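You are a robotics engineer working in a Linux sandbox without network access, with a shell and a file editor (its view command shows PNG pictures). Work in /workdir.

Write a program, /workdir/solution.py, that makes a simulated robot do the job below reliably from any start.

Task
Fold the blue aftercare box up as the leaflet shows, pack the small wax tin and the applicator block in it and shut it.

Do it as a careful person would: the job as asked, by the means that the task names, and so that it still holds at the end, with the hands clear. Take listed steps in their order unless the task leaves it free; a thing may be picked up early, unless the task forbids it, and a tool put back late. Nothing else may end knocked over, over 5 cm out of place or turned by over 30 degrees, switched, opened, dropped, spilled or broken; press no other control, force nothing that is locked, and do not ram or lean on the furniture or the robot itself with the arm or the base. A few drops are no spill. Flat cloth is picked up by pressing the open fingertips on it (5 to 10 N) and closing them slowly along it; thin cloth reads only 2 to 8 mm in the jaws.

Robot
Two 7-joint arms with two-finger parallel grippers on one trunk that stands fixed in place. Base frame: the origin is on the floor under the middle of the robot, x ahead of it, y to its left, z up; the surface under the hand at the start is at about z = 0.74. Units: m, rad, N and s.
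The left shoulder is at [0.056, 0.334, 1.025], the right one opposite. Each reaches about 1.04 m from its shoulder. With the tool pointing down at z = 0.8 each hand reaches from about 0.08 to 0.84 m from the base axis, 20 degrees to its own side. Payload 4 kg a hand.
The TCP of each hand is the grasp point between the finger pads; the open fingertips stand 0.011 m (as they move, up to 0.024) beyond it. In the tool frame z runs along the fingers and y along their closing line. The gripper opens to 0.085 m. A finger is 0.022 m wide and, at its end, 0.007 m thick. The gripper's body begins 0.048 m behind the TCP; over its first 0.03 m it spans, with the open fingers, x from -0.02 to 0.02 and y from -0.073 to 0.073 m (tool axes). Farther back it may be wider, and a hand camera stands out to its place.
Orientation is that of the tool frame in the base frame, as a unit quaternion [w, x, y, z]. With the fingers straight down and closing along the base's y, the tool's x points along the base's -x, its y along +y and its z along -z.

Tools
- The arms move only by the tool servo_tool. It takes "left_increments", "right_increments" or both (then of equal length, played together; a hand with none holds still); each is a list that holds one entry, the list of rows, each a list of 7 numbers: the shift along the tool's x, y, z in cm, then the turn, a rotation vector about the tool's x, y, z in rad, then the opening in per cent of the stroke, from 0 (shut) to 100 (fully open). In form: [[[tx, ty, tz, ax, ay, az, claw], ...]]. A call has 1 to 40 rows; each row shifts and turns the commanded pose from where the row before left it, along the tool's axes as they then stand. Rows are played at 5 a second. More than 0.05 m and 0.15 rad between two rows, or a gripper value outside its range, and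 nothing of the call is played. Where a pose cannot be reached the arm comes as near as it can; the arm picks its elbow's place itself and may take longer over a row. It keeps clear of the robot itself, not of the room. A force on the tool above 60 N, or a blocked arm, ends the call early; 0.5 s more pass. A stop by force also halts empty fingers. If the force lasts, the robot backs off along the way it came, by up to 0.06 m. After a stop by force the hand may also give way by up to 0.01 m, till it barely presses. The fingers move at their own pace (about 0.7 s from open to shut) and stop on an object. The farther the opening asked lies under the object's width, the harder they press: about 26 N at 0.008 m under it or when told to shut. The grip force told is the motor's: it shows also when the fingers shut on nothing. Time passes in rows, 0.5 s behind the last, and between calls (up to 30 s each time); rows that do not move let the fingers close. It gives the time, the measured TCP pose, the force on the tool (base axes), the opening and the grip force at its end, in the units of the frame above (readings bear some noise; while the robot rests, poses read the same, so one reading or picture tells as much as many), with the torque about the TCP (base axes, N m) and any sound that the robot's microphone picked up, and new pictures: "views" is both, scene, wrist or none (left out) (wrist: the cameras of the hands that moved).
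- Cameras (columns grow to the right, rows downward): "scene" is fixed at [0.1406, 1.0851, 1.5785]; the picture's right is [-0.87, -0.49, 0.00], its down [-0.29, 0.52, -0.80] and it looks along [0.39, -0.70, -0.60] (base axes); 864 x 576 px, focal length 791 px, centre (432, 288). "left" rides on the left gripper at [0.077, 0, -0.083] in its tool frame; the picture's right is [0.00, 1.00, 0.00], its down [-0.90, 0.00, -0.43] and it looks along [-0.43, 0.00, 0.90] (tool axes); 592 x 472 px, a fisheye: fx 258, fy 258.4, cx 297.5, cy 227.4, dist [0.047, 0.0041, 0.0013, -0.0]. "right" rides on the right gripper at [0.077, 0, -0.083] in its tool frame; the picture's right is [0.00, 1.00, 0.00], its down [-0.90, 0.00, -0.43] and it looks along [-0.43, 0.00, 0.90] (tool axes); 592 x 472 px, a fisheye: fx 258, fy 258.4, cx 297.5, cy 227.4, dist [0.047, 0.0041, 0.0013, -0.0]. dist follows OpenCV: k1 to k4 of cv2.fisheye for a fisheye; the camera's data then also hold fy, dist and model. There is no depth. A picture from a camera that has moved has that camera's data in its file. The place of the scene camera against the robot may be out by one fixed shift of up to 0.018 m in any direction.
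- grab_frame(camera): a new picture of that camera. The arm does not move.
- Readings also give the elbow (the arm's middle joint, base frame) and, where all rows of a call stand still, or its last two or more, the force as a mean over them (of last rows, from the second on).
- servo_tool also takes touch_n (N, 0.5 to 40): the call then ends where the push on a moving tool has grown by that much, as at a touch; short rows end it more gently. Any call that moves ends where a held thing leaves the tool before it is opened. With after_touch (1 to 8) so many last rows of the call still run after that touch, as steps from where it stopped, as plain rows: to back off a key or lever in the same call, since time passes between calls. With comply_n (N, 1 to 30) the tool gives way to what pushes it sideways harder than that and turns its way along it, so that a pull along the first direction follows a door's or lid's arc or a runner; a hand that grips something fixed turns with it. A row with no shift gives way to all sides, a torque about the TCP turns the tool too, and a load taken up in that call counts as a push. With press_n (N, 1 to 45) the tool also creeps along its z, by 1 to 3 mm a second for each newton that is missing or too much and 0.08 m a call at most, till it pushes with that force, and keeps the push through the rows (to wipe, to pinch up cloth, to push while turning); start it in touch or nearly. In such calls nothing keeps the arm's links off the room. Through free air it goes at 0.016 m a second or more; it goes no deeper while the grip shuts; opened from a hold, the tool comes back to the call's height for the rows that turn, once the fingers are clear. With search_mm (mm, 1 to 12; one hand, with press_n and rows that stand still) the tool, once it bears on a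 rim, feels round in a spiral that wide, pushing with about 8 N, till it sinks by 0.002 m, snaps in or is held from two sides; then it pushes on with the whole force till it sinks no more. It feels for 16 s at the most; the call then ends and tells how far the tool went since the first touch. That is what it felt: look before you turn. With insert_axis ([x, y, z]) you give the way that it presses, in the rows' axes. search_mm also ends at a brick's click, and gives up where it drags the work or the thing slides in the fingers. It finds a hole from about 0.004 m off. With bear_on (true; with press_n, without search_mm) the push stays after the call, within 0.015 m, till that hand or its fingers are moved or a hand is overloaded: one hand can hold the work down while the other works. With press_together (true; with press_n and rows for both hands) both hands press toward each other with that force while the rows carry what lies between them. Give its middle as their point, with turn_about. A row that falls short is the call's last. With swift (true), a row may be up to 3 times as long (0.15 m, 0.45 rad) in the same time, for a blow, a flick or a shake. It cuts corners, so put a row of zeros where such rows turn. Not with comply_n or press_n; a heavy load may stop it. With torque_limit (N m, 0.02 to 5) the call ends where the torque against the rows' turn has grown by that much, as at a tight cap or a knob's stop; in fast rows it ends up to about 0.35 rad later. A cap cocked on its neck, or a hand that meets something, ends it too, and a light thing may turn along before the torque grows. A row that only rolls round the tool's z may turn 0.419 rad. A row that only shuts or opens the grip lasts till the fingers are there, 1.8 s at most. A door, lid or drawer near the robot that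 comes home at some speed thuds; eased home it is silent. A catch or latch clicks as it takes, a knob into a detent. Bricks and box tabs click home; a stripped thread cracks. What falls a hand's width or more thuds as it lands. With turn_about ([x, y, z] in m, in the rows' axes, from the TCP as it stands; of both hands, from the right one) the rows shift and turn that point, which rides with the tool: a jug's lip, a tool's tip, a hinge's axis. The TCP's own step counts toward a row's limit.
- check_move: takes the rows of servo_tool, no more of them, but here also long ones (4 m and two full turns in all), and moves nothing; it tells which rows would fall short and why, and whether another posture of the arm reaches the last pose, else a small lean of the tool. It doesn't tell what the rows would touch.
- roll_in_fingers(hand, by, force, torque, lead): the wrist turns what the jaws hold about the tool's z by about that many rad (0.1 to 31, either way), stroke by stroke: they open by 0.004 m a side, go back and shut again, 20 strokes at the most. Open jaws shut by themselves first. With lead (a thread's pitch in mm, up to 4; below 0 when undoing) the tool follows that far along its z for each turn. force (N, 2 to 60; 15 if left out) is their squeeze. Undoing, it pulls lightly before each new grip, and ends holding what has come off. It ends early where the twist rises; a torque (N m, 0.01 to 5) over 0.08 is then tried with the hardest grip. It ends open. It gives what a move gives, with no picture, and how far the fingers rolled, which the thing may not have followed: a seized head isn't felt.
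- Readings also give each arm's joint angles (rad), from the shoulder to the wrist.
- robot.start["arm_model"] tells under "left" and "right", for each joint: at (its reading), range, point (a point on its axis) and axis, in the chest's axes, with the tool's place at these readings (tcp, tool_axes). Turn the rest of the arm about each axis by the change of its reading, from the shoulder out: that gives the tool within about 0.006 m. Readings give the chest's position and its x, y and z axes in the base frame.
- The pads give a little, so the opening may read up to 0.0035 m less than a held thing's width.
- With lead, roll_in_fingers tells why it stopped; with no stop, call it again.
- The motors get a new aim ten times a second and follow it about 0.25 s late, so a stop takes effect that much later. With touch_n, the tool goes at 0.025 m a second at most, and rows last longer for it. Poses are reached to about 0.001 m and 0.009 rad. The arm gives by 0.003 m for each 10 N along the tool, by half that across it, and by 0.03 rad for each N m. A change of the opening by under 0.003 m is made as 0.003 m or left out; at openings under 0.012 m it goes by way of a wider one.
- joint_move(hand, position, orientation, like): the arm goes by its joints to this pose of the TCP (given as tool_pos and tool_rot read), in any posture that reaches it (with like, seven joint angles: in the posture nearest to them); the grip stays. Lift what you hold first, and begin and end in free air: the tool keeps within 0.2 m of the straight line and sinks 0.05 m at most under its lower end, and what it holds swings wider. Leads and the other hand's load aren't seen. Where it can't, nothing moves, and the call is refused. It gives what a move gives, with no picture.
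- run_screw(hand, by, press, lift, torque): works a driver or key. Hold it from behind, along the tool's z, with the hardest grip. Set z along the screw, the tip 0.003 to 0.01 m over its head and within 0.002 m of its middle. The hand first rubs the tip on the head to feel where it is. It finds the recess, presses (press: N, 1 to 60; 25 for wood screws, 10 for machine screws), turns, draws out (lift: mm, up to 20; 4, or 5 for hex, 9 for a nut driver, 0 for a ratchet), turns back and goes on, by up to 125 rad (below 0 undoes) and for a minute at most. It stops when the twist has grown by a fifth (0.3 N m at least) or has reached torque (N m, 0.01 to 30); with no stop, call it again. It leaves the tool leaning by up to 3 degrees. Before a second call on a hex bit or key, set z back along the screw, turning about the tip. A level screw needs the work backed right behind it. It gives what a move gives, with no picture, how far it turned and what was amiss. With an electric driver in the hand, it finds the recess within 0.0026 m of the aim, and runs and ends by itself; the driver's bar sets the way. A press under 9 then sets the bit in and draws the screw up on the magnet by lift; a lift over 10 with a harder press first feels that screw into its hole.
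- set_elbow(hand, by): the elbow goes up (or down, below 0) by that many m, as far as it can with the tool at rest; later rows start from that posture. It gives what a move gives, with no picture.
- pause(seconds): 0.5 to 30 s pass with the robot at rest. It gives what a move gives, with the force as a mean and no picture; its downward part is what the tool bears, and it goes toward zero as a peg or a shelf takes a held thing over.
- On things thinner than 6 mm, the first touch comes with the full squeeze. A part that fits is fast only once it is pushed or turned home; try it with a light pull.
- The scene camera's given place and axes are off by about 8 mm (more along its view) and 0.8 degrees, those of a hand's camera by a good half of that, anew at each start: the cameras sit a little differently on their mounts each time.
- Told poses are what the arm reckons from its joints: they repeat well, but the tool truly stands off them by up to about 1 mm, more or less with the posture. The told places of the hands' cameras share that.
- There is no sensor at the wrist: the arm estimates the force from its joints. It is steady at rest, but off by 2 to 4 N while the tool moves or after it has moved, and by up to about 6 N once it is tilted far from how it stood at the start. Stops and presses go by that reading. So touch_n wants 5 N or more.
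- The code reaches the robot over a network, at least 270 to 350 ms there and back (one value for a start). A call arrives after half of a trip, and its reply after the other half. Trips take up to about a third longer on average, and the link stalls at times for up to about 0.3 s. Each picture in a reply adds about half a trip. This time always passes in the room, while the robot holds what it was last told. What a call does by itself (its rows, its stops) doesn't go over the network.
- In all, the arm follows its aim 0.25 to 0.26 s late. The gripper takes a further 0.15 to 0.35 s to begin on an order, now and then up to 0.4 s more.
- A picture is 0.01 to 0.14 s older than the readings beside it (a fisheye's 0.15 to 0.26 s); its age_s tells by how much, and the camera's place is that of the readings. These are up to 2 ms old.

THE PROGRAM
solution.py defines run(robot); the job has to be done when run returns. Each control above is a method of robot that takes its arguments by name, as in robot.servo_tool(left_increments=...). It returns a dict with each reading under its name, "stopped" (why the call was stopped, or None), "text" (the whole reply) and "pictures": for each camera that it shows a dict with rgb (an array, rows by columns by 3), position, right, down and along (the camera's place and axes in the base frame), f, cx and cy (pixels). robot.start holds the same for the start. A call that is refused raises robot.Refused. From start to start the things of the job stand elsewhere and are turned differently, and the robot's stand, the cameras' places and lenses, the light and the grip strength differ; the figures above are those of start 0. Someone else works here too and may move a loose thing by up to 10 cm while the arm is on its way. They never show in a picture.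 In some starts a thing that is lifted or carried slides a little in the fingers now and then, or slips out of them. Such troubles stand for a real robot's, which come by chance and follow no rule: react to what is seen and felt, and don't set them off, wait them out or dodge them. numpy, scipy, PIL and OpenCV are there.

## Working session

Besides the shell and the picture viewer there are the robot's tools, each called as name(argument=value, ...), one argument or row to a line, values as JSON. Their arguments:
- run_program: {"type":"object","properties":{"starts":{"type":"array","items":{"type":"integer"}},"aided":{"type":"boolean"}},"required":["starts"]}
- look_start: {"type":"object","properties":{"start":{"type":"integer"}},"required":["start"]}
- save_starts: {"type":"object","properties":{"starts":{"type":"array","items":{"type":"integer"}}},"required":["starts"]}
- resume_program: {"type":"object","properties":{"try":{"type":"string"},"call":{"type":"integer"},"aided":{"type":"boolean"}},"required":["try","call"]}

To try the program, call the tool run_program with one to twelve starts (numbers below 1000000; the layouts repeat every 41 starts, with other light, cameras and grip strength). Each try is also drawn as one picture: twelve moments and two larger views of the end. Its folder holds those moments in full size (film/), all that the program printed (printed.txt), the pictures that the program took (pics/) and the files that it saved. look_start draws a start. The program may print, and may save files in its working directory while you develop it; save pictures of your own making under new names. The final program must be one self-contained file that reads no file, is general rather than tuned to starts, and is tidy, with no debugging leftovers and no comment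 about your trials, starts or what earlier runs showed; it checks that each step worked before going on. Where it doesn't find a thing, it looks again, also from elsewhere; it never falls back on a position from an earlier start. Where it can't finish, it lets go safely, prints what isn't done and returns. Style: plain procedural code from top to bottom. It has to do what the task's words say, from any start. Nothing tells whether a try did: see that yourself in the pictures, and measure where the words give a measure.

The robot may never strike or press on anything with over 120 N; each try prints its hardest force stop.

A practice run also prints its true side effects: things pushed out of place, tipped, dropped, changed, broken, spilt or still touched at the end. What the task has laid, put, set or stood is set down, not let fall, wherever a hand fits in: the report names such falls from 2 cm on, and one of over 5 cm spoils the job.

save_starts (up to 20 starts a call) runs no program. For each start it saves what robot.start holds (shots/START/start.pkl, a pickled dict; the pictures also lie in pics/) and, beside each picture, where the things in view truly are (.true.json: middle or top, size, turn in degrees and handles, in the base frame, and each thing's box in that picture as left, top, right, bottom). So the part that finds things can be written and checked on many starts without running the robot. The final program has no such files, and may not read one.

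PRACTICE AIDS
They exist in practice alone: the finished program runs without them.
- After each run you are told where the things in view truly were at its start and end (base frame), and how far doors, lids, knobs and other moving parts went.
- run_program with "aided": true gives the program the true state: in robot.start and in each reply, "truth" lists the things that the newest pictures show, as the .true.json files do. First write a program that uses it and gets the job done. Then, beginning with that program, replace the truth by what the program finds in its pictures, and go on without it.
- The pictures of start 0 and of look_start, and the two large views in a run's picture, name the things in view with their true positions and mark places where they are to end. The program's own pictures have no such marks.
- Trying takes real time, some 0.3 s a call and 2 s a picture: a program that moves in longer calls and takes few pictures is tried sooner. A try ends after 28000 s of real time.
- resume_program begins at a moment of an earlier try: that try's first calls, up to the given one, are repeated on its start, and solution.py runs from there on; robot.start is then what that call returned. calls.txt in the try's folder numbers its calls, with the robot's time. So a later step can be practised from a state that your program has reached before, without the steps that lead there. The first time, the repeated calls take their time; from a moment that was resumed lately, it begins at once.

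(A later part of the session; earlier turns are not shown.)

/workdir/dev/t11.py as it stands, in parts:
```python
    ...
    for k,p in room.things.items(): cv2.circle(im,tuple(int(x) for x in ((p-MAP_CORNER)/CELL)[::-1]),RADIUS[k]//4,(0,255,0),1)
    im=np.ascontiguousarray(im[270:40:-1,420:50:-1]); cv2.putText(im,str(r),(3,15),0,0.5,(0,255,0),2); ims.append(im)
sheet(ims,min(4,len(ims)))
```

run_program(
  starts=[5,17,36,30,10,11],
  aided=true,
)

```text
start 5: the program ran to its end; ended at 197 s after 74 calls; force stops 2, the hardest at 64 N; side effects: none; picture: runs/088_start5/film.png
truly, at the start (base frame, m): blue aftercare box middle [0.638, 0.133, 0.741], turned 24.0 degrees; small wax tin middle [0.59, -0.123, 0.749], turned 62.0 degrees; blue aftercare box inside top [0.637, 0.135, 0.743], turned 24.0 degrees; applicator block middle [0.748, -0.128, 0.749], turned 90.0 degrees; blue aftercare box left back ear middle [0.501, 0.191, 0.741], turned to 0.0 degrees (shut 90.0, open 0.0); blue aftercare box left lid wing middle [0.469, 0.292, 0.741], turned to 0.0 degrees (shut 90.0, open 0.0); blue aftercare box back wall middle [0.595, 0.232, 0.741], turned to -0.0 degrees (shut 90.0, open 0.0); blue aftercare box lid middle [0.554, 0.325, 0.741], turned to 0.0 degrees (shut 90.0, open 0.0); blue aftercare box left side middle [0.544, 0.093, 0.741], turned to -0.0 degrees (shut 90.0, open 0.0); blue aftercare box lid flap middle [0.515, 0.415, 0.741], turned to 0.0 degrees (shut 90.0, open 0.0); blue aftercare box left front ear middle [0.587, -0.006, 0.741], turned to -0.0 degrees (shut 90.0, open 0.0); blue aftercare box right lid wing middle [0.637, 0.365, 0.741], turned to 0.0 degrees (shut 90.0, open 0.0); blue aftercare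 box right back ear middle [0.688, 0.272, 0.741], turned to 0.0 degrees (shut 90.0, open 0.0); blue aftercare box right side middle [0.731, 0.174, 0.741], turned to -0.0 degrees (shut 90.0, open 0.0); blue aftercare box inner wall middle [0.703, -0.017, 0.741], turned to 0.0 degrees (shut 90.0, open 0.0); blue aftercare box front wall middle [0.68, 0.035, 0.741], turned to -0.0 degrees (shut 90.0, open 0.0)
truly, at the end (base frame, m): blue aftercare box middle [0.483, 0.121, 0.742], turned 1.0 degrees; blue aftercare box inside top [0.483, 0.123, 0.743], turned 1.0 degrees; applicator block middle [0.748, -0.128, 0.749], turned 90.0 degrees; blue aftercare box left side middle [0.386, 0.12, 0.757], turned to 36.9 degrees (shut 90.0, open 0.0); blue aftercare box front wall middle [0.484, 0.014, 0.742], turned to 0.0 degrees (shut 90.0, open 0.0); blue aftercare box left front ear middle [0.387, 0.012, 0.757], turned to 0.1 degrees (shut 90.0, open 0.0); blue aftercare box right side middle [0.585, 0.123, 0.742], turned to 0.0 degrees (shut 90.0, open 0.0); blue aftercare box wall top middle [0.485, -0.015, 0.742], turned to 0.2 degrees (shut 90.0, open 0.0); blue aftercare box right front ear middle [0.586, 0.015, 0.742], turned to 0.0 degrees (shut 90.0, open 0.0); blue aftercare box inner wall middle [0.485, -0.043, 0.742], turned to -0.0 degrees (shut 90.0, open 0.0); blue aftercare box back wall middle [0.481, 0.228, 0.741], turned to -0.0 degrees (shut 90.0, open 0.0); blue aftercare box left back ear middle [0.384, 0.226, 0.757], turned to -0.0 degrees (shut 90.0, open 0.0); blue aftercare box right back ear middle [0.583, 0.23, 0.742], turned to 0.0 degrees (shut 90.0, open 0.0); blue aftercare box lid middle [0.479, 0.33, 0.741], turned to 0.0 degrees (shut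 90.0, open 0.0); blue aftercare box left lid wing middle [0.387, 0.332, 0.742], turned to 0.1 degrees (shut 90.0, open 0.0); blue aftercare box right lid wing middle [0.571, 0.335, 0.742], turned to 0.1 degrees (shut 90.0, open 0.0)
truly, parts that move: blue aftercare box left back ear turns from 90 (shut) to 0 (open) degrees: 0 at the start, 0 to 0 on the way, -0 at the end; blue aftercare box left lid wing turns from 90 (shut) to 0 (open) degrees: 0 at the start, 0 to 0.1 on the way, 0.1 at the end; blue aftercare box back wall turns from 90 (shut) to 0 (open) degrees: -0 at the start, -0.1 to -0 on the way, -0 at the end; blue aftercare box lid turns from 90 (shut) to 0 (open) degrees: 0 at the start, 0 to 0.1 on the way, 0 at the end; blue aftercare box left side turns from 90 (shut) to 0 (open) degrees: -0 at the start, -3.5 to 76.4 on the way, 36.9 at the end; blue aftercare box lid flap turns from 90 (shut) to 0 (open) degrees: 0 at the start, 0 to 0.3 on the way, 0.3 at the end; blue aftercare box left front ear turns from 90 (shut) to 0 (open) degrees: -0 at the start, -0 to 0.2 on the way, 0.1 at the end; blue aftercare box right lid wing turns from 90 (shut) to 0 (open) degrees: 0 at the start, 0 to 0.1 on the way, 0.1 at the end
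Trying to fold up the sides: left hand out of reach, approached as far as the arm can: row 9 (row 9: joint 4 at its end (1 is at the shoulder); short by 0.007 m and 0.0 rad)
Trying to fold up the sides: stopped in row 8 (right hand): the force on the tool passed its limit at 64 N (the readings are from after the stop); the commanded pose is now the measured one
Trying to fold up the sides: left hand out of reach, approached as far as the arm can: row 9 (row 9: joint 4 at its end (1 is at the shoulder); short by 0.009 m and 0.0 rad)
Trying to fold up the sides: stopped in row 8 (right hand): the force on the tool passed its limit at 62 N (the readings are from after the stop); the commanded pose is now the measured one
Not done: fold up the sides; fold in the back ears; fold in the front ears; raise the front wall; roll the front wall over and lock it; raise the back wall; fold the wings; fold the flap; pack the tin; pack the block; shut the lid

start 17: the program ran to its end; ended at 771 s after 201 calls; force stops 0; side effects: none; picture: runs/088_start17/film.png
truly, at the start (base frame, m): blue aftercare box middle [0.619, 0.323, 0.741], turned 161.0 degrees; small wax tin middle [0.5, -0.127, 0.749], turned -17.0 degrees; blue aftercare box inside top [0.618, 0.322, 0.743], turned 161.0 degrees; applicator block middle [0.633, -0.135, 0.749], turned -20.0 degrees; blue aftercare box right side middle [0.522, 0.357, 0.741], turned to -0.0 degrees (shut 90.0, open 0.0); blue aftercare box right front ear middle [0.558, 0.459, 0.741], turned to -0.0 degrees (shut 90.0, open 0.0); blue aftercare box lid flap middle [0.517, 0.034, 0.741], turned to 0.0 degrees (shut 90.0, open 0.0); blue aftercare box front wall middle [0.654, 0.425, 0.741], turned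 to -0.0 degrees (shut 90.0, open 0.0); blue aftercare box wall top middle [0.664, 0.452, 0.741], turned to -0.0 degrees (shut 90.0, open 0.0); blue aftercare box right back ear middle [0.487, 0.256, 0.741], turned to 0.0 degrees (shut 90.0, open 0.0); blue aftercare box inner wall middle [0.673, 0.479, 0.741], turned to 0.0 degrees (shut 90.0, open 0.0); blue aftercare box back wall middle [0.583, 0.222, 0.741], turned to -0.0 degrees (shut 90.0, open 0.0); blue aftercare box left lid wing middle [0.635, 0.092, 0.741], turned to 0.0 degrees (shut 90.0, open 0.0); blue aftercare box lid middle [0.549, 0.126, 0.741], turned to 0.0 degrees (shut 90.0, open 0.0); blue aftercare box left side middle [0.715, 0.289, 0.741], turned to -0.0 degrees (shut 90.0, open 0.0); blue aftercare box left front ear middle [0.75, 0.391, 0.741], turned to -0.0 degrees (shut 90.0, open 0.0)
truly, at the end (base frame, m): blue aftercare box inside top [0.453, 0.117, 0.743], turned -180.0 degrees; blue aftercare box wall top middle [0.453, 0.197, 0.793], turned to 81.0 degrees (shut 90.0, open 0.0); blue aftercare box lid flap middle [0.453, 0.189, 0.771], turned to 87.2 degrees (shut 90.0, open 0.0); blue aftercare box front wall middle [0.453, 0.2, 0.767], turned to 89.5 degrees (shut 90.0, open 0.0); blue aftercare box inner wall middle [0.453, 0.193, 0.768], turned to 98.1 degrees (shut 90.0, open 0.0); blue aftercare box lid middle [0.453, 0.111, 0.792], turned to 92.5 degrees (shut 90.0, open 0.0); blue aftercare box right lid wing middle [0.384, 0.115, 0.773], turned to 98.2 degrees (shut 90.0, open 0.0); blue aftercare box left lid wing middle [0.523, 0.115, 0.773], turned to 96.9 degrees (shut 90.0, open 0.0); blue aftercare box right side middle [0.376, 0.118, 0.767], turned to 89.3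 degrees (shut 90.0, open 0.0); blue aftercare box left side middle [0.53, 0.119, 0.767], turned to 89.3 degrees (shut 90.0, open 0.0); blue aftercare box back wall middle [0.453, 0.036, 0.767], turned to 87.6 degrees (shut 90.0, open 0.0)
truly, parts that move: blue aftercare box right side turns from 90 (shut) to 0 (open) degrees: -0 at the start, -0.5 to 145.2 on the way, 89.3 at the end; blue aftercare box right front ear turns from 90 (shut) to 0 (open) degrees: -0 at the start, -24.7 to 158.9 on the way, 89.6 at the end; blue aftercare box lid flap turns from 90 (shut) to 0 (open) degrees: 0 at the start, -1.3 to 102.9 on the way, 87.2 at the end; blue aftercare box front wall turns from 90 (shut) to 0 (open) degrees: -0 at the start, -0 to 92.2 on the way, 89.5 at the end; blue aftercare box wall top turns from 90 (shut) to 0 (open) degrees: -0 at the start, -2.8 to 81.3 on the way, 81 at the end; blue aftercare box right back ear turns from 90 (shut) to 0 (open) degrees: 0 at the start, -24.7 to 158.2 on the way, 89.7 at the end; blue aftercare box inner wall turns from 90 (shut) to 0 (open) degrees: 0 at the start, -7.4 to 123.2 on the way, 98.1 at the end; blue aftercare box back wall turns from 90 (shut) to 0 (open) degrees: -0 at the start, -0.2 to 90.6 on the way, 87.6 at the end
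The box is folded, packed and shut.

start 36: the program ran to its end; ended at 769 s after 218 calls; force stops 0; side effects: none; picture: runs/088_start36/film.png
truly, at the start (base frame, m): blue aftercare box middle [0.704, 0.28, 0.741], turned 28.0 degrees; small wax tin middle [0.547, -0.032, 0.749], turned -8.0 degrees; blue aftercare box inside top [0.704, 0.282, 0.743], turned 28.0 degrees; applicator block middle [0.531, 0.061, 0.749], turned 146.0 degrees; blue aftercare box left back ear middle [0.564, 0.327, 0.741], turned to 0.0 degrees (shut 90.0, open 0.0); blue aftercare box left lid wing middle [0.524, 0.426, 0.741], turned to 0.0 degrees (shut 90.0, open 0.0); blue aftercare box left side middle [0.614, 0.233, 0.741], turned to -0.0 degrees (shut 90.0, open 0.0); blue aftercare box back wall middle [0.654, 0.375, 0.741], turned to -0.0 degrees (shut 90.0, open 0.0); blue aftercare box lid middle [0.607, 0.465, 0.741], turned to 0.0 degrees (shut 90.0, open 0.0); blue aftercare box lid flap middle [0.561, 0.552, 0.741], turned to 0.0 degrees (shut 90.0, open 0.0); blue aftercare box left front ear middle [0.664, 0.138, 0.741], turned to -0.0 degrees (shut 90.0, open 0.0); blue aftercare box right lid wing middle [0.686, 0.511, 0.741], turned to 0.0 degrees (shut 90.0, open 0.0); blue aftercare box right back ear middle [0.745, 0.422, 0.741], turned to 0.0 degrees (shut 90.0, open 0.0)
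truly, at the end (base frame, m): blue aftercare box middle [0.533, 0.122, 0.742], turned 6.0 degrees; small wax tin middle [0.546, -0.161, 0.749], turned -9.0 degrees; blue aftercare box inside top [0.533, 0.123, 0.743], turned 6.0 degrees; applicator block middle [0.658, -0.092, 0.749], turned 146.0 degrees; blue aftercare box inner wall middle [0.543, 0.024, 0.793], turned to 71.4 degrees (shut 90.0, open 0.0); blue aftercare box wall top middle [0.546, 0.002, 0.778], turned to 41.2 degrees (shut 90.0, open 0.0); blue aftercare box right front ear middle [0.589, 0.048, 0.768], turned to 87.5 degrees (shut 90.0, open 0.0); blue aftercare box left back ear middle [0.476, 0.193, 0.768], turned to 92.3 degrees (shut 90.0, open 0.0); blue aftercare box right back ear middle [0.573, 0.204, 0.768], turned to 91.3 degrees (shut 90.0, open 0.0); blue aftercare box left front ear middle [0.493, 0.04, 0.768], turned to 93.1 degrees (shut 90.0, open 0.0); blue aftercare box front wall middle [0.544, 0.021, 0.758], turned to 40.8 degrees (shut 90.0, open 0.0); blue aftercare box right side middle [0.61, 0.13, 0.767], turned to 87.8 degrees (shut 90.0, open 0.0); blue aftercare box left side middle [0.456, 0.114, 0.767], turned to 88.6 degrees (shut 90.0, open 0.0); blue aftercare box back wall middle [0.521, 0.228, 0.742], turned to 0.0 degrees (shut 90.0, open 0.0); blue aftercare box lid middle [0.51, 0.33, 0.741], turned to -0.0 degrees (shut 90.0, open 0.0); blue aftercare box left lid wing middle [0.419, 0.323, 0.742], turned to 0.8 degrees (shut 90.0, open 0.0)
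truly, parts that move: blue aftercare box left back ear turns from 90 (shut) to 0 (open) degrees: 0 at the start, -28.7 to 158.4 on the way, 92.3 at the end; blue aftercare box left lid wing turns from 90 (shut) to 0 (open) degrees: 0 at the start, 0 to 0.9 on the way, 0.8 at the end; blue aftercare box left side turns from 90 (shut) to 0 (open) degrees: -0 at the start, -0 to 147.1 on the way, 88.6 at the end; blue aftercare box back wall turns from 90 (shut) to 0 (open) degrees: -0 at the start, -1.1 to 1.5 on the way, 0 at the end; blue aftercare box lid turns from 90 (shut) to 0 (open) degrees: 0 at the start, -0.2 to 0.5 on the way, -0 at the end; blue aftercare box lid flap turns from 90 (shut) to 0 (open) degrees: 0 at the start, 0 to 0.2 on the way, 0.2 at the end; blue aftercare box left front ear turns from 90 (shut) to 0 (open) degrees: -0 at the start, -28.8 to 159.2 on the way, 93.1 at the end; blue aftercare box right lid wing turns from 90 (shut) to 0 (open) degrees: 0 at the start, 0 to 0.1 on the way, 0.1 at the end
Trying to roll the front wall over and lock it: the tabs did not click home
Trying to roll the front wall over and lock it: the end panel did not roll over
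Trying to roll the front wall over and lock it: the end panel did not roll over
Trying to roll the front wall over and lock it: the end panel did not roll over
Not done: roll the front wall over and lock it; raise the back wall; fold the wings; fold the flap; pack the tin; pack the block; shut the lid

start 30: the program ran to its end; ended at 826 s after 225 calls; force stops 1, the hardest at 60 N; side effects: none; picture: runs/088_start30/film.png
truly, at the start (base frame, m): blue aftercare box middle [0.679, 0.335, 0.741], turned -178.0 degrees; small wax tin middle [0.72, -0.085, 0.749], turned -62.0 degrees; blue aftercare box inside top [0.679, 0.333, 0.743], turned -178.0 degrees; applicator block middle [0.561, -0.094, 0.749], turned 8.0 degrees; blue aftercare box right side middle [0.577, 0.331, 0.741], turned to -0.0 degrees (shut 90.0, open 0.0); blue aftercare box right back ear middle [0.582, 0.224, 0.741], turned to 0.0 degrees (shut 90.0, open 0.0); blue aftercare box right front ear middle [0.573, 0.438, 0.741], turned to -0.0 degrees (shut 90.0, open 0.0); blue aftercare box lid flap middle [0.692, 0.029, 0.741], turned to 0.0 degrees (shut 90.0, open 0.0); blue aftercare box back wall middle [0.683, 0.228, 0.741], turned to -0.0 degrees (shut 90.0, open 0.0); blue aftercare box right lid wing middle [0.596, 0.119, 0.741], turned to 0.0 degrees (shut 90.0, open 0.0); blue aftercare box front wall middle [0.675, 0.442, 0.741], turned to -0.0 degrees (shut 90.0, open 0.0); blue aftercare box wall top middle [0.674, 0.471, 0.741], turned to -0.0 degrees (shut 90.0, open 0.0); blue aftercare box inner wall middle [0.672, 0.5, 0.741], turned to 0.0 degrees (shut 90.0, open 0.0); blue aftercare box lid middle [0.688, 0.126, 0.741], turned to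 0.0 degrees (shut 90.0, open 0.0); blue aftercare box left side middle [0.781, 0.339, 0.741], turned to -0.0 degrees (shut 90.0, open 0.0); blue aftercare box left back ear middle [0.785, 0.233, 0.741], turned to 0.0 degrees (shut 90.0, open 0.0)
truly, at the end (base frame, m): blue aftercare box middle [0.512, 0.096, 0.741], turned 171.0 degrees; blue aftercare box inside top [0.512, 0.094, 0.743], turned 171.0 degrees; blue aftercare box wall top middle [0.524, 0.173, 0.793], turned to 82.1 degrees (shut 90.0, open 0.0); blue aftercare box front wall middle [0.525, 0.177, 0.767], turned to 89.5 degrees (shut 90.0, open 0.0); blue aftercare box lid flap middle [0.523, 0.165, 0.77], turned to 86.7 degrees (shut 90.0, open 0.0); blue aftercare box inner wall middle [0.524, 0.17, 0.768], turned to 97.0 degrees (shut 90.0, open 0.0); blue aftercare box lid middle [0.511, 0.089, 0.792], turned to 93.1 degrees (shut 90.0, open 0.0); blue aftercare box left lid wing middle [0.58, 0.081, 0.772], turned to 98.3 degrees (shut 90.0, open 0.0); blue aftercare box right lid wing middle [0.443, 0.103, 0.772], turned to 97.6 degrees (shut 90.0, open 0.0); blue aftercare box left side middle [0.588, 0.084, 0.767], turned to 89.4 degrees (shut 90.0, open 0.0); blue aftercare box right side middle [0.436, 0.108, 0.767], turned to 89.4 degrees (shut 90.0, open 0.0); blue aftercare box back wall middle [0.499, 0.014, 0.767], turned to 87.6 degrees (shut 90.0, open 0.0); leaflet middle [0.937, 0.315, 0.873], turned -75.0 degrees
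truly, parts that move: blue aftercare box right side turns from 90 (shut) to 0 (open) degrees: -0 at the start, -0 to 146.3 on the way, 89.4 at the end; blue aftercare box right back ear turns from 90 (shut) to 0 (open) degrees: 0 at the start, -27.8 to 157.7 on the way, 89.7 at the end; blue aftercare box right front ear turns from 90 (shut) to 0 (open) degrees: -0 at the start, -27.8 to 157.7 on the way, 89.6 at the end; blue aftercare box lid flap turns from 90 (shut) to 0 (open) degrees: 0 at the start, -1.2 to 104 on the way, 86.7 at the end; blue aftercare box back wall turns from 90 (shut) to 0 (open) degrees: -0 at the start, -0.6 to 90.6 on the way, 87.6 at the end; blue aftercare box right lid wing turns from 90 (shut) to 0 (open) degrees: 0 at the start, 0 to 164.5 on the way, 97.6 at the end; blue aftercare box front wall turns from 90 (shut) to 0 (open) degrees: -0 at the start, -0 to 91.1 on the way, 89.5 at the end; blue aftercare box wall top turns from 90 (shut) to 0 (open) degrees: -0 at the start, -2.6 to 82.3 on the way, 82.1 at the end
Trying to fold the wings: stopped in row 25 (left hand): the force on the tool passed its limit at 60 N (the readings are from after the stop); the commanded pose is now the measured one
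The box is folded, packed and shut.

start 10: the program ran to its end; ended at 236 s after 78 calls; force stops 1, the hardest at 66 N; side effects: none; picture: runs/088_start10/film.png
truly, at the start (base frame, m): blue aftercare box middle [0.57, 0.284, 0.741], turned -13.0 degrees; small wax tin middle [0.463, 0.029, 0.749], turned 92.0 degrees; blue aftercare box inside top [0.57, 0.285, 0.743], turned -13.0 degrees; applicator block middle [0.664, -0.048, 0.749], turned -113.0 degrees; blue aftercare box left back ear middle [0.495, 0.411, 0.741], turned to 0.0 degrees (shut 90.0, open 0.0); blue aftercare box inner wall middle [0.533, 0.123, 0.741], turned to 0.0 degrees (shut 90.0, open 0.0); blue aftercare box left lid wing middle [0.529, 0.511, 0.741], turned to 0.0 degrees (shut 90.0, open 0.0); blue aftercare box left side middle [0.471, 0.307, 0.741], turned to -0.0 degrees (shut 90.0, open 0.0); blue aftercare box back wall middle [0.594, 0.388, 0.741], turned to -0.0 degrees (shut 90.0, open 0.0); blue aftercare box wall top middle [0.539, 0.151, 0.741], turned to -0.0 degrees (shut 90.0, open 0.0); blue aftercare box lid middle [0.617, 0.487, 0.741], turned to 0.0 degrees (shut 90.0, open 0.0); blue aftercare box right front ear middle [0.645, 0.156, 0.741], turned to -0.0 degrees (shut 90.0, open 0.0); blue aftercare box front wall middle [0.546, 0.179, 0.741], turned to -0.0 degrees (shut 90.0, open 0.0); blue aftercare box left front ear middle [0.446, 0.202, 0.741], turned to -0.0 degrees (shut 90.0, open 0.0); blue aftercare box right back ear middle [0.694, 0.365, 0.741], turned to 0.0 degrees (shut 90.0, open 0.0); blue aftercare box lid flap middle [0.639, 0.582, 0.741], turned to 0.0 degrees (shut 90.0, open 0.0)
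truly, at the end (base frame, m): blue aftercare box middle [0.463, 0.159, 0.741], turned -4.0 degrees; small wax tin middle [0.532, -0.112, 0.749], turned 93.0 degrees; blue aftercare box inside top [0.463, 0.161, 0.743], turned -4.0 degrees; applicator block middle [0.664, -0.048, 0.749], turned -113.0 degrees; blue aftercare box left side middle [0.367, 0.166, 0.758], turned to 39.7 degrees (shut 90.0, open 0.0); blue aftercare box front wall middle [0.456, 0.052, 0.741], turned to -0.0 degrees (shut 90.0, open 0.0); blue aftercare box right side middle [0.565, 0.152, 0.742], turned to 0.0 degrees (shut 90.0, open 0.0); blue aftercare box left front ear middle [0.36, 0.059, 0.758], turned to 0.0 degrees (shut 90.0, open 0.0); blue aftercare box back wall middle [0.47, 0.266, 0.742], turned to 0.0 degrees (shut 90.0, open 0.0); blue aftercare box wall top middle [0.454, 0.024, 0.742], turned to 0.2 degrees (shut 90.0, open 0.0); blue aftercare box left back ear middle [0.374, 0.273, 0.758], turned to 0.0 degrees (shut 90.0, open 0.0); blue aftercare box right front ear middle [0.558, 0.045, 0.742], turned to 0.0 degrees (shut 90.0, open 0.0); blue aftercare box inner wall middle [0.452, -0.005, 0.742], turned to -0.0 degrees (shut 90.0, open 0.0); blue aftercare box right back ear middle [0.572, 0.259, 0.742], turned to 0.0 degrees (shut 90.0, open 0.0); blue aftercare box lid middle [0.477, 0.368, 0.742], turned to -0.0 degrees (shut 90.0, open 0.0); blue aftercare box left lid wing middle [0.386, 0.378, 0.742], turned to 0.1 degrees (shut 90.0, open 0.0)
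truly, parts that move: blue aftercare box left back ear turns from 90 (shut) to 0 (open) degrees: 0 at the start, 0 to 0 on the way, 0 at the end; blue aftercare box inner wall turns from 90 (shut) to 0 (open) degrees: 0 at the start, 0 to 0 on the way, -0 at the end; blue aftercare box left lid wing turns from 90 (shut) to 0 (open) degrees: 0 at the start, 0 to 0.1 on the way, 0.1 at the end; blue aftercare box left side turns from 90 (shut) to 0 (open) degrees: -0 at the start, -0 to 82.3 on the way, 39.7 at the end; blue aftercare box back wall turns from 90 (shut) to 0 (open) degrees: -0 at the start, -0 to -0 on the way, 0 at the end; blue aftercare box wall top turns from 90 (shut) to 0 (open) degrees: -0 at the start, -0 to 0.2 on the way, 0.2 at the end; blue aftercare box lid turns from 90 (shut) to 0 (open) degrees: 0 at the start, -0.1 to 0 on the way, -0 at the end; blue aftercare box right front ear turns from 90 (shut) to 0 (open) degrees: -0 at the start, -0 to -0 on the way, 0 at the end
Trying to fold up the sides: left hand out of reach, approached as far as the arm can: row 9 (row 9: joint 4 at its end (1 is at the shoulder); short by 0.022 m and 0.0 rad)
Trying to fold up the sides: left hand out of reach, approached as far as the arm can: row 7 (row 7: joint 4 at its end (1 is at the shoulder); short by 0.003 m and 0.0 rad)
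Trying to fold up the sides: stopped in row 4 (right hand): the force on the tool passed its limit at 66 N (the readings are from after the stop); the commanded pose is now the measured one
Trying to fold up the sides: left hand out of reach, approached as far as the arm can: row 7 (row 7: joint 4 at its end (1 is at the shoulder); short by 0.005 m and 0.017 rad)
Not done: fold up the sides; fold in the back ears; fold in the front ears; raise the front wall; roll the front wall over and lock it; raise the back wall; fold the wings; fold the flap; pack the tin; pack the block; shut the lid

start 11: the program ran to its end; ended at 412 s after 126 calls; force stops 1, the hardest at 66 N; side effects: none; picture: runs/088_start11/film.png
truly, at the start (base frame, m): blue aftercare box middle [0.435, 0.533, 0.741], turned 70.0 degrees; small wax tin middle [0.53, 0.323, 0.749], turned -23.0 degrees; blue aftercare box inside top [0.433, 0.534, 0.743], turned 70.0 degrees; applicator block middle [0.749, 0.566, 0.749], turned 104.0 degrees; blue aftercare box back wall middle [0.334, 0.57, 0.741], turned to -0.0 degrees (shut 90.0, open 0.0); blue aftercare box left back ear middle [0.3, 0.474, 0.741], turned to 0.0 degrees (shut 90.0, open 0.0); blue aftercare box left side middle [0.4, 0.437, 0.741], turned to -0.0 degrees (shut 90.0, open 0.0); blue aftercare box right back ear middle [0.37, 0.666, 0.741], turned to 0.0 degrees (shut 90.0, open 0.0); blue aftercare box right side middle [0.47, 0.629, 0.741], turned to -0.0 degrees (shut 90.0, open 0.0); blue aftercare box lid middle [0.239, 0.606, 0.741], turned to 0.0 degrees (shut 90.0, open 0.0); blue aftercare box front wall middle [0.536, 0.496, 0.741], turned to -0.0 degrees (shut 90.0, open 0.0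); blue aftercare box left lid wing middle [0.204, 0.521, 0.741], turned to 0.0 degrees (shut 90.0, open 0.0); blue aftercare box left front ear middle [0.501, 0.4, 0.741], turned to -0.0 degrees (shut 90.0, open 0.0); blue aftercare box wall top middle [0.563, 0.486, 0.741], turned to -0.0 degrees (shut 90.0, open 0.0); blue aftercare box right lid wing middle [0.267, 0.693, 0.741], turned to 0.0 degrees (shut 90.0, open 0.0); blue aftercare box right front ear middle [0.571, 0.592, 0.741], turned to -0.0 degrees (shut 90.0, open 0.0)
truly, at the end (base frame, m): blue aftercare box middle [0.509, 0.281, 0.742], turned 9.0 degrees; small wax tin middle [0.71, 0.409, 0.749], turned -23.0 degrees; blue aftercare box inside top [0.509, 0.282, 0.743], turned 9.0 degrees; applicator block middle [0.749, 0.566, 0.749], turned 104.0 degrees; blue aftercare box left back ear middle [0.445, 0.349, 0.772], turned to 92.8 degrees (shut 90.0, open 0.0); blue aftercare box right back ear middle [0.55, 0.364, 0.771], turned to 93.4 degrees (shut 90.0, open 0.0); blue aftercare box left front ear middle [0.468, 0.197, 0.772], turned to 93.2 degrees (shut 90.0, open 0.0); blue aftercare box right front ear middle [0.611, 0.188, 0.766], turned to -13.0 degrees (shut 90.0, open 0.0); blue aftercare box right side middle [0.589, 0.293, 0.767], turned to 81.4 degrees (shut 90.0, open 0.0); blue aftercare box left side middle [0.429, 0.269, 0.767], turned to 78.1 degrees (shut 90.0, open 0.0); blue aftercare box front wall middle [0.525, 0.175, 0.742], turned to 0.0 degrees (shut 90.0, open 0.0); blue aftercare box wall top middle [0.53, 0.146, 0.742], turned to 0.3 degrees (shut 90.0, open 0.0); blue aftercare box back wall middle [0.493, 0.387, 0.742], turned to 0.0 degrees (shut 90.0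, open 0.0); blue aftercare box inner wall middle [0.534, 0.118, 0.742], turned to -0.0 degrees (shut 90.0, open 0.0); blue aftercare box lid middle [0.478, 0.488, 0.742], turned to -0.0 degrees (shut 90.0, open 0.0); blue aftercare box right lid wing middle [0.568, 0.505, 0.742], turned to 0.1 degrees (shut 90.0, open 0.0)
truly, parts that move: blue aftercare box back wall turns from 90 (shut) to 0 (open) degrees: -0 at the start, -0 to 0.1 on the way, 0 at the end; blue aftercare box left back ear turns from 90 (shut) to 0 (open) degrees: 0 at the start, -31.5 to 157 on the way, 92.8 at the end; blue aftercare box left side turns from 90 (shut) to 0 (open) degrees: -0 at the start, -0 to 147.8 on the way, 78.1 at the end; blue aftercare box right back ear turns from 90 (shut) to 0 (open) degrees: 0 at the start, -26.8 to 158.2 on the way, 93.4 at the end; blue aftercare box right side turns from 90 (shut) to 0 (open) degrees: -0 at the start, -0 to 146 on the way, 81.4 at the end; blue aftercare box lid turns from 90 (shut) to 0 (open) degrees: 0 at the start, -0.1 to 0 on the way, -0 at the end; blue aftercare box front wall turns from 90 (shut) to 0 (open) degrees: -0 at the start, -0 to -0 on the way, 0 at the end; blue aftercare box left lid wing turns from 90 (shut) to 0 (open) degrees: 0 at the start, 0 to 0.1 on the way, 0.1 at the end
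Trying to fold in the front ears: right hand out of reach, approached as far as the arm can: row 17 (row 17: joint 4 at its end (1 is at the shoulder); short by 0.003 m and 0.035 rad)
The right hand could not draw back fully: right hand out of reach, approached as far as the arm can: row 2 (row 2: joint 4 at its end (1 is at the shoulder); short by 0.016 m and 0.0 rad)
Trying to fold in the front ears: the box has moved from under the hand
Trying to fold in the front ears: right hand out of reach, approached as far as the arm can: row 8 (row 8: joint 4 at its end (1 is at the shoulder); short by 0.022 m and 0.0 rad)
The right hand could not draw back fully: right hand out of reach, approached as far as the arm can: row 5 (row 5: joint 4 at its end (1 is at the shoulder); short by 0.013 m and 0.0 rad)
Trying to fold in the front ears: stopped in row 5 (left hand): the force on the tool passed its limit at 66 N (the readings are from after the stop); the commanded pose is now the measured one
Not done: fold in the front ears; raise the front wall; roll the front wall over and lock it; raise the back wall; fold the wings; fold the flap; pack the tin; pack the block; shut the lid
```

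```bash
cd /workdir; dev/l 88.5 '== fold_sides' 34 170 | grep -vE '^ T|clear_hands'; echo; dev/l 88.36 '== raise_front' 75 170 | grep -vE 'clear_hands'
```

```text
/workdir/runs/088_start5
== fold_sides at call 27 [484.3 137.5] 1.4 [-0.2 -1.1 -2.4 0.4 0.3 0.2] [-5.5 2.5 2.5 -0.3 -0.1 0.]
 J [0.6 0.7 -0. 1.5 -0.4 0.8 -1.9] [0. 0.4 0. 1.8 -0.2 0.9 -1.5]
28 80s hold_floor<fold_sides F[-0.1 -5.2 34.6] e[-0.1 1.3 1.3] f[0 0 0] o0.0/18 
29 83s bear<hold_floor F[-0.9 -6 28.3] e[3.6 5.3 19] f[0 -1 24] o0.0/15 
30 84s bear<hold_floor F[-1 -6.1 28.2] e[5.1 7.6 25.3] f[-2 0 32] o0.0/14 
31 86s overlook<fold_sides B[-0.7 93.6 162.7] e[-0.7 0.3 -1.1] f[1 -2 0] o0.0/20 hold[-1 -6.1][-2 0 32] 
 SEE box[-0.7 -0.3 1.] -0.4d t0 s- 0/0 s+ -1/0
32 91s lift_side<fold_sides B[-117.5 42.4 115.4] e[0.9 0.6 -0.2] f[0 0 0] o40.0/0 hold[-1.4 -5.9][-2 0 32] 
33 94s lift_edge<lift_side B[-119.2 12.6 22.6] e[0.8 0.9 0] f[1 -1 2] o40.0/1 hold[-1.4 -5.9][-2 0 33] 
34 97s lift_edge<lift_side B[-108.5 12.7 24.1] e[-11.5 1 -2.7] f[-14 1 1] o43.6/9 hold[-1.7 -6.1][7 2 30] 
35 99s lift_edge<lift_side B[-107.8 12.5 26.2] e[-42.3 0.8 -43.6] f[2 0 0] o40.0/0 hold[-1.6 -6.4][0 0 2] LEFT 4
36 104s lift_edge<lift_side B[-68.9 11.6 70] e[-3.4 -0.1 0.2] f[-3 0 1] o40.8/1 hold[-0.9 -6.3][-2 1 37] 
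37 106s lift_side<fold_sides B[-121.4 10.7 77.2] e[-1 -1.1 -0.4] f[-1 -1 -1] o40.0/0 hold[-0.8 -6.3][-1 1 37] 
38 109s overlook<fold_sides B[-1.2 92.6 163.9] e[-1.2 -0.8 0.1] f[0 -1 0] o0.0/19 hold[-0.8 -6.3][-2 1 37] 
 SEE box[-1.2 -0.2 1.] -0.3d t0 s- 38/37 s+ -1/0
39 114s bend_side<fold_sides B[-147.2 46.8 83.9] e[-0.4 -0.4 51.5] f[0 -1 0] o0.0/19 hold[-5.3 -7.1][-2 0 38] left hand out of reach, approached as far as the arm can: ro
== TROUBLE left hand out of reach, approached as far as the arm can: row 9 (row 9: joint 4 at its end (1 is at the shoulder); short by 0.007 m and 0.0 rad)
== fold_sides at call 46 [489.2 138.2] 1.3 [-0.2 -1.1 -2.4 0.4 0.3 0.2] [-5.5 2.5 2.5 -0.3 -0.1 0.]
 J [0.5 0.6 -0.1 1.4 -0.5 0.9 -1.9] [-0.5 0.2 -0.7 1.6 0.1 1.4 1.3]
47 135s hold_floor<fold_sides F[-3.1 -11 28.3] e[-3.1 -4.5 -5] f[-5 -6 34] o0.0/15 
48 138s bear<hold_floor F[-1.7 -11.4 29.1] e[2.9 -0.1 19.8] f[0 -1 4] o0.0/15 stopped in row 8 (right hand): the force on the tool passed its limit at 64 N (the reading
== TROUBLE stopped in row 8 (right hand): the force on the tool passed its limit at 64 N (the readings are from after the stop); the commanded pose is now the measured on

/workdir/runs/088_start36
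== raise_front at call 102 [539.6 125.3] 0.7
 J [0.7 0.8 0.2 1.2 -0.3 1.1 -2.] [0.2 0.8 0.1 1.8 -0.8 0.7 -1.]
103 387s raise_front F[0.5 -179.4 102.5] e[0.5 0 -0.8] f[-2 1 -1] o40.0/0 hold[-0.4 39.2][1 1 33] 
104 390s lift_edge<raise_front F[0 -179.4 25.8] e[0 1 5.5] f[-5 -1 12] o40.4/2 hold[-0.4 39.2][1 0 31] 
105 393s lift_edge<raise_front F[1.3 -169.3 25.2] e[1.3 -11.9 -1.1] f[-3 -15 5] o42.4/9 hold[-0.2 38.9][-1 9 33] 
106 398s lift_edge<raise_front F[0.8 -121.2 70.1] e[0.8 0.5 -0.2] f[-2 -1 2] o40.8/1 hold[0 39.5][1 2 33] 
107 401s raise_front F[0.8 -145 51.1] e[0.8 -5.4 -1.6] f[-4 -7 2] o3.2/30 hold[-0.1 39.4][1 2 33] 
108 410s raise_front F[0.4 -86.9 104.4] e[0.4 -1.7 -1.3] f[-2 -3 0] o3.2/29 hold[0 39.6][1 2 33] 
109 413s raise_front F[0.7 -111.6 135.9] e[0.7 0.8 -0.5] f[-1 1 -1] o30.0/0 hold[0 39.5][1 2 33] 
== lock_front at call 109 [539.6 125.3] 0.7
 J [0.4 0.8 -0.2 1.3 0. 1. -0.6] [0.2 0.8 0.1 1.8 -0.8 0.7 -1.1]
110 415s lock_front F[25.5 -188.8 64.3] e[0.5 1.2 0.3] f[-2 2 1] o44.8/0 hold[0.1 39.6][1 2 33] 
111 425s lock_front F[24.8 -67.2 55.6] e[-0.2 2.7 3.7] f[-2 0 0] o36.4/4 hold[-0.2 40.3][0 3 4] LEFT 40
112 427s lock_front F[28.1 -65.7 44.9] e[3.1 3.3 11.5] f[-3 1 14] o34.0/6 hold[0.5 39.9][-3 6 35] 
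113 430s lock_front F[28.3 -77.7 38.2] e[3.3 0.7 3.7] f[0 0 4] o9.6/32 hold[0.5 39.9][-3 6 35] 
114 432s let_go<lock_front B[1 39.3 89.1] e[0.5 -0.6 -0.9] f[1 2 -1] o0.0/28 
115 436s lock_front B[-54.6 -74.2 86.5] e[0.8 -0.5 -1.5] f[-1 4 1] o0.0/28 
116 439s bear<lock_front B[-55.1 -75.4 80.3] e[5.7 -5.4 16.2] f[-1 0 26] o0.0/28 
117 441s bear<lock_front B[-58.3 -82.5 70.1] e[4.9 -11.8 15.1] f[0 -6 28] o0.0/29 
118 443s lock_front F[26.4 -75.1 38.1] e[1.4 3.3 3.6] f[-1 3 -1] o14.4/0 hold[-58.4 -82.5][1 -7 26] 
119 445s lock_front F[26.4 -74.3 37.6] e[1.4 4.1 3.1] f[0 4 0] o9.2/35 hold[-58.3 -82][0 -6 26] 
120 447s lock_front F[26.7 -74.7 37.8] e[1.7 3.7 3.3] f[-1 3 0] o14.4/0 hold[-58.3 -82][0 -6 26] 
121 448s let_go<lock_front B[-57.3 -82.2 78.9] e[1 -0.2 -0.9] f[-1 2 1] o0.0/28 
122 450s lock_front F[27 -75.3 37.5] e[2 3.1 3] f[-1 1 1] o9.2/35 B[-54.7 -73.9 86.9] e[0.7 -0.2 -1.1] f[0 1 0] o0.0/28 
123 453s bear<lock_front B[-55.2 -76.9 77.5] e[5.6 -6.9 13.5] f[1 -2 25] o0.0/28 
124 454s bear<lock_front B[-58.6 -81.3 69.4] e[3.9 -11.1 15.4] f[-1 -7 25] o0.0/28 
125 456s lock_front F[26.1 -74.7 38] e[1.1 3.7 3.5] f[-1 5 0] o14.4/1 hold[-58.6 -81.4][-1 -7 25] 
126 459s lock_front F[26.3 -73.2 37.9] e[1.3 5.2 3.4] f[-1 6 0] o9.2/35 hold[-58.6 -81.1][-1 -7 25] 
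127 462s lock_front F[26.2 -72.9 38.4] e[1.2 5.5 3.9] f[-1 4 0] o14.4/1 hold[-58.6 -81.1][-1 -7 25] 
128 464s let_go<lock_front B[-58.5 -82 77.8] e[0.1 -0.9 -1.4] f[-1 3 -1] o0.0/28 
129 466s lock_front F[25.8 -73.3 38.2] e[0.8 5.1 3.7] f[-1 2 -1] o9.2/35 B[-55.4 -73.9 86.3] e[0 -0.2 -1.7] f[1 1 0] o0.0/28 
130 469s bear<lock_front B[-58.6 -77.1 71.2] e[2.2 -7.2 7.2] f[1 -3 16] o0.0/28 
131 470s bear<lock_front B[-58.9 -77.7 70.4] e[5.8 -8.2 21.8] f[-1 0 40] o0.0/28 
132 473s lock_front F[27 -73.7 38.8] e[2 4.7 4.3] f[0 2 0] o16.0/4 hold[-64.9 -70.9][-1 2 4] 
133 475s lock_front F[26.3 -69.6 38.7] e[1.3 8.8 4.2] f[1 5 0] o13.2/32 hold[-65.9 -73.1][-4 -1 2] 
134 477s lock_front F[25.7 -69.2 38.7] e[0.7 9.2 4.2] f[-4 3 -1] o14.8/2 hold[-64.1 -71][-1 0 4] 
135 478s let_go<lock_front B[-63.9 -70.9 57.1] e[0.2 0.1 -1.4] f[0 1 -3] o0.0/28 
136 480s lock_front F[26.4 -69.5 38.7] e[1.4 8.9 4.2] f[-2 1 0] o9.2/23 B[-55.9 -74.7 86.2] e[-0.5 -1 -1.8] f[1 1 0] o0.0/28 
137 484s lock_front F[25.4 -78.2 110.8] e[0.4 0.2 0.8] f[-1 1 -1] o30.8/2 
138 487s lock_front B[-78.3 127.4 185.1] e[0 -0.9 -1.7] f[-1 4 0] o40.0/0 
== TROUBLE the tabs did not click home
== lock_front at call 146 [539.6 125.3] 0.7
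 J [0.6 0.9 -0. 0.7 0. 1.6 -0.6] [-0.2 0. 0.1 2.2 -0.8 0.8 -1.5]
147 505s overlook<lock_front F[0.4 -92.8 163.8] e[0.4 0.5 0] f[-2 2 0] o0.0/28 
 T front=51.9 top=33.6 inner=71.5 s-=88.1 w-=0.9 e--=88.6 e-+=92.3 s+=87.7 e+-=88.6 e++=91.4 box[-9.6 -0.2 2.] 6.3d t0
148 508s hold_floor<lock_front B[-0.2 36.5 32.3] e[-0.2 -0.3 -1.1] f[1 3 2] o0.0/28 
149 511s bear<hold_floor B[0.3 36.2 28.9] e[4.6 -2.2 13.6] f[1 1 27] o0.0/25 
150 512s bear<hold_floor B[0.3 36.2 28.9] e[5.1 -1.5 16.6] f[1 3 30] o0.0/25 
151 514s overlook<lock_front F[0 -93 164.1] e[0 0.3 0.3] f[-1 2 0] o0.0/27 hold[0.3 36.2][1 3 30] 
 T box[-9.6 -0.2 1.] 6.3d t0
 SEE box[-0.4 -0.1 1.] -0.1d t0 s- 89/88 s+ 89/88 front 52/52 inner 87/71
152 522s lock_front F[25.5 -143.3 76.5] e[0.5 -0.8 0] f[-1 1 1] o44.8/0 hold[13.5 35][1 3 32] 
153 530s lock_front F[26.4 -68.8 40.6] e[1.4 0.2 7.2] f[-3 1 9] o38.0/4 hold[13.5 35][1 3 32] 
154 538s lock_front F[26.2 -72.1 41.1] e[1.2 6.3 6.6] f[0 8 7] o35.2/11 hold[13.6 34.8][1 3 32] 
155 541s lock_front F[26.3 -69.2 38.4] e[1.3 -2.8 7.1] f[-6 -4 12] o46.0/6 hold[13.6 34.8][1 3 32] 
156 549s lock_front F[26.1 -76.1 40.4] e[1.1 2.3 5.9] f[-3 3 8] o35.2/11 hold[13.7 34.8][1 3 32] 
157 552s lock_front F[27.3 -71.9 36.6] e[2.3 -5.5 5.3] f[-3 -8 8] o46.8/6 hold[13.7 34.9][1 3 32] 
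158 560s lock_front F[26.7 -78.2 39.5] e[1.7 0.2 5] f[0 1 4] o35.2/11 hold[13.7 34.9][1 3 32] 
159 564s lock_front F[27.5 -70 36.9] e[2.5 -3.6 5.6] f[0 -3 6] o48.0/5 hold[13.7 35][1 3 31] 
160 572s lock_front F[26.7 -77.6 39.6] e[1.7 0.8 5.1] f[0 1 4] o35.2/12 hold[13.8 34.9][1 3 32] 
161 574s lock_front F[27.4 -71.5 36.8] e[2.4 -5.1 5.5] f[-2 -7 6] o46.8/6 hold[13.8 35][1 3 32] 
== TROUBLE the end panel did not roll over
```

```bash
cd /workdir && for r in 85.0 85.5 85.18 85.27 88.17 88.30; do dev/l $r '== lock_front' 22 125 | sed -n '1p;5,22p' | grep -vE 'let_go|==|J |hold_tray|hold_floor| T | SEE|lift_edge' | sed -E 's/ [0-9]+s (bear<)?lock_front//; s/heard.*/CLICK/; s/hold\[[^]]*\]//; s/ o0.0\/[0-9]+//' ; done
```

```text
/workdir/runs/085_start0
87 F[26.9 -64.5 47.6] e[1.9 4.5 14.2] f[-1 1 18] o34.9/5 [1 0 29] 
88 F[26.5 -74.7 38.3] e[1.5 3.7 3.8] f[4 6 5] o14.8/19 [1 0 29] 
89 F[24.6 -75.8 33.9] e[-0.4 0.8 0.3] f[0 2 2] o21.6/2 [1 0 29] 
90 F[25 -77.2 33.4] e[0 1.2 -1.1] f[3 4 1] o9.2/25 [0 0 29] 
92 B[-55.7 -74.5 87.6] e[-0.3 -0.8 -0.4] f[0 -1 2] 
93 B[-55.8 -73.4 81.5] e[4.9 -3.6 17.5] f[0 2 32] 
94 B[-56.2 -72.7 81.3] e[6.6 -6.5 24.4] f[0 0 40] 
95 F[25.3 -78 34.8] e[0.3 0.4 0.3] f[0 1 0] o14.0/0 [2 2 36] CLICK
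97 F[25.4 -77.6 110.2] e[0.4 0.8 0.2] f[0 0 -1] o30.0/0 
98 B[-79.4 128.1 186.7] e[-1.1 -0.2 -0.1] f[0 -1 2] o40.0/0 
/workdir/runs/085_start5
89 F[26.9 -65.4 44.2] e[1.9 3.6 10.8] f[0 3 14] o34.8/4 [-2 2 32] 
90 F[27 -68.4 38.6] e[2 10 4.1] f[1 0 0] o27.9/9 [-1 2 3] LEFT 1
91 F[25.6 -77.6 35.6] e[0.6 0.8 1.1] f[3 2 0] o9.2/16 [-3 4 33] 
93 B[-55.3 -74.8 86.4] e[0.1 -1.1 -1.6] f[0 1 -1] 
94 B[-55.7 -74.8 81.6] e[4.9 -4.9 17.1] f[-2 4 31] 
95 B[-55.9 -73.7 80.1] e[7.5 -6.7 21.1] f[1 1 35] 
96 F[24.9 -78.4 34.5] e[-0.1 0 0] f[0 0 1] o13.7/0 [2 2 33] CLICK
98 F[24.9 -78.1 110.1] e[-0.1 0.3 0.1] f[1 0 0] o30.4/0 
99 B[-78.1 126.3 184.4] e[0.2 -2 -2.4] f[0 0 -1] o40.0/0 
/workdir/runs/085_start18
89 F[27.9 -65.2 45.4] e[2.9 3.8 12] f[1 -2 16] o34.3/6 [-1 0 30] 
90 F[27.5 -76.7 37.4] e[2.5 1.7 2.9] f[1 0 4] o10.5/20 [-2 0 30] 
92 B[-55.3 -74.2 88] e[0 -0.6 0] f[-1 -1 0] 
93 B[-56.4 -73.3 81.4] e[3.7 -4.2 17.4] f[-2 -1 29] 
94 B[-56.8 -73.1 81.1] e[5.9 -5.2 24.2] f[0 -1 38] 
95 F[25.8 -77.4 36.6] e[0.8 1 2.1] f[-1 -1 1] o14.0/0 [0 -1 37] CLICK
97 F[25.8 -77.4 112] e[0.8 1 2] f[2 -2 0] o30.4/0 
98 B[-78 128.8 188.3] e[0.3 0.5 1.5] f[-1 0 0] o39.9/0 
/workdir/runs/085_start27
90 F[25.6 -67.6 33.6] e[0.6 1.4 0.2] f[-1 0 -1] o34.3/5 [-1 2 4] LEFT 11
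91 F[25.5 -68 33.5] e[0.5 1 0.1] f[2 2 0] o33.9/4 [-1 2 34] 
92 F[24.1 -80.7 31.8] e[-0.9 -2.3 -2.7] f[-1 -1 -1] o9.4/32 [0 0 34] 
94 B[-55.1 -72.3 87] e[0.3 1.3 -1] f[1 2 2] 
95 B[-55.2 -72.1 82] e[5.6 -2.1 17.9] f[1 3 32] 
96 B[-55.4 -70.7 81.1] e[7.6 -2.6 23.7] f[-1 4 43] 
97 F[24.6 -77.9 35] e[-0.4 0.5 0.5] f[-1 0 0] o14.0/0 [1 5 37] CLICK
99 F[25.1 -78.5 110] e[0.1 -0.1 0] f[-2 0 -1] o30.0/0 
100 B[-77.2 128.3 184.9] e[1.1 0 -1.9] f[0 3 1] o40.2/0 
/workdir/runs/088_start17
101 F[26.3 -67.2 56.8] e[1.3 2.7 4.9] f[-2 3 9] o36.7/3 [2 2 28] 
102 F[26.4 -66.5 46.3] e[1.4 2.5 12.9] f[-7 2 23] o35.5/10 [2 1 27] 
103 F[26.9 -77.9 36.7] e[1.9 0.5 2.2] f[2 -2 4] o9.5/24 [2 2 28] 
105 B[-54.7 -73.4 87.6] e[0.6 0.2 -0.4] f[2 -1 -3] 
106 B[-55.1 -73.7 81.7] e[3.8 -5.6 17.7] f[1 1 21] 
107 B[-55.3 -73.4 81.5] e[5.3 -8.4 24.3] f[2 0 26] 
108 F[25.8 -77.3 35.4] e[0.8 1.1 0.9] f[0 2 -1] o13.9/0 [1 0 27] 
109 F[25.5 -77.2 35.4] e[0.5 1.2 0.9] f[-1 0 2] o9.2/31 [1 0 27] 
110 F[25.4 -77.4 35.5] e[0.4 1 1] f[0 0 -1] o14.5/0 [1 -1 27] CLICK
112 F[26 -77.9 110.9] e[1 0.5 0.9] f[0 0 -3] o29.9/0 
113 B[-78.2 127.8 187.2] e[0.1 -0.5 0.4] f[2 0 -4] o39.9/0 
/workdir/runs/088_start30
102 F[26.3 -67.8 57.3] e[1.3 2 5.4] f[2 1 9] o37.5/2 [-1 1 31] 
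103 F[28.6 -64.8 45.6] e[3.6 4.2 12.2] f[-1 4 20] o34.8/5 [-1 0 31] 
104 F[28.6 -76.7 37.1] e[3.6 1.7 2.6] f[5 2 2] o9.2/30 [-1 0 31] 
106 B[-54.9 -74.5 87.3] e[0.5 -0.9 -0.7] f[-1 -2 1] 
107 B[-55.4 -73.7 81.2] e[3.3 -5.8 17.2] f[0 -3 22] 
108 B[-55.5 -73.8 80.9] e[4.3 -7.3 24.8] f[-1 -1 32] 
109 F[25.7 -77.9 34.9] e[0.7 0.5 0.4] f[1 1 1] o14.0/0 [-1 -1 31] 
110 F[25.7 -78 34.4] e[0.7 0.4 -0.1] f[-1 1 2] o9.2/36 [-1 -1 31] 
111 F[25.9 -77.9 34.6] e[0.9 0.5 0.1] f[1 1 1] o14.0/0 [-1 -1 29] CLICK
113 F[25.6 -78.2 110.1] e[0.6 0.2 0.1] f[-1 -1 -1] o30.0/0 
114 B[-78.1 128.1 187.6] e[0.2 -0.2 0.8] f[0 -2 2] o40.0/0 
```

```bash
cd /workdir && sed -i 's/im\[270:40:-1,420:50:-1\]); cv2.putText(im,str(r)/im[270:0:-1,439:50:-1]); cv2.putText(im,str(r)/' dev/t11.py && python3 dev/t11.py 88.11 88.5 88.10 && python3 - <<'E'
from PIL import Image
a=Image.open('/workdir/dev/m.png'); b=Image.open('/workdir/runs/088_start11/pics/000_scene.png').resize((405,270))
m=Image.new('RGB',(a.width+405,270)); m.paste(b,(0,0)); m.paste(a,(405,0)); m.save('/workdir/dev/m.png')
E
```

```text
88.11 [532. 256.] 12 ['tin'] [783, 663] 92 1.7 tin left [530. 322.] 25 -> [708. 408.]
88.11 [532. 256.] 12 [] [783, 663] 92 1.7 
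88.5 [484. 136.] 0 [] [664, 638] 100 1.7 
88.10 [468. 136.] 0 ['tin'] [654, 622] 108 1.8 tin right [462.  30.] 25 -> [ 532. -112.]
88.10 [468. 184.] 0 [] [692, 647] 108 1.8 
```

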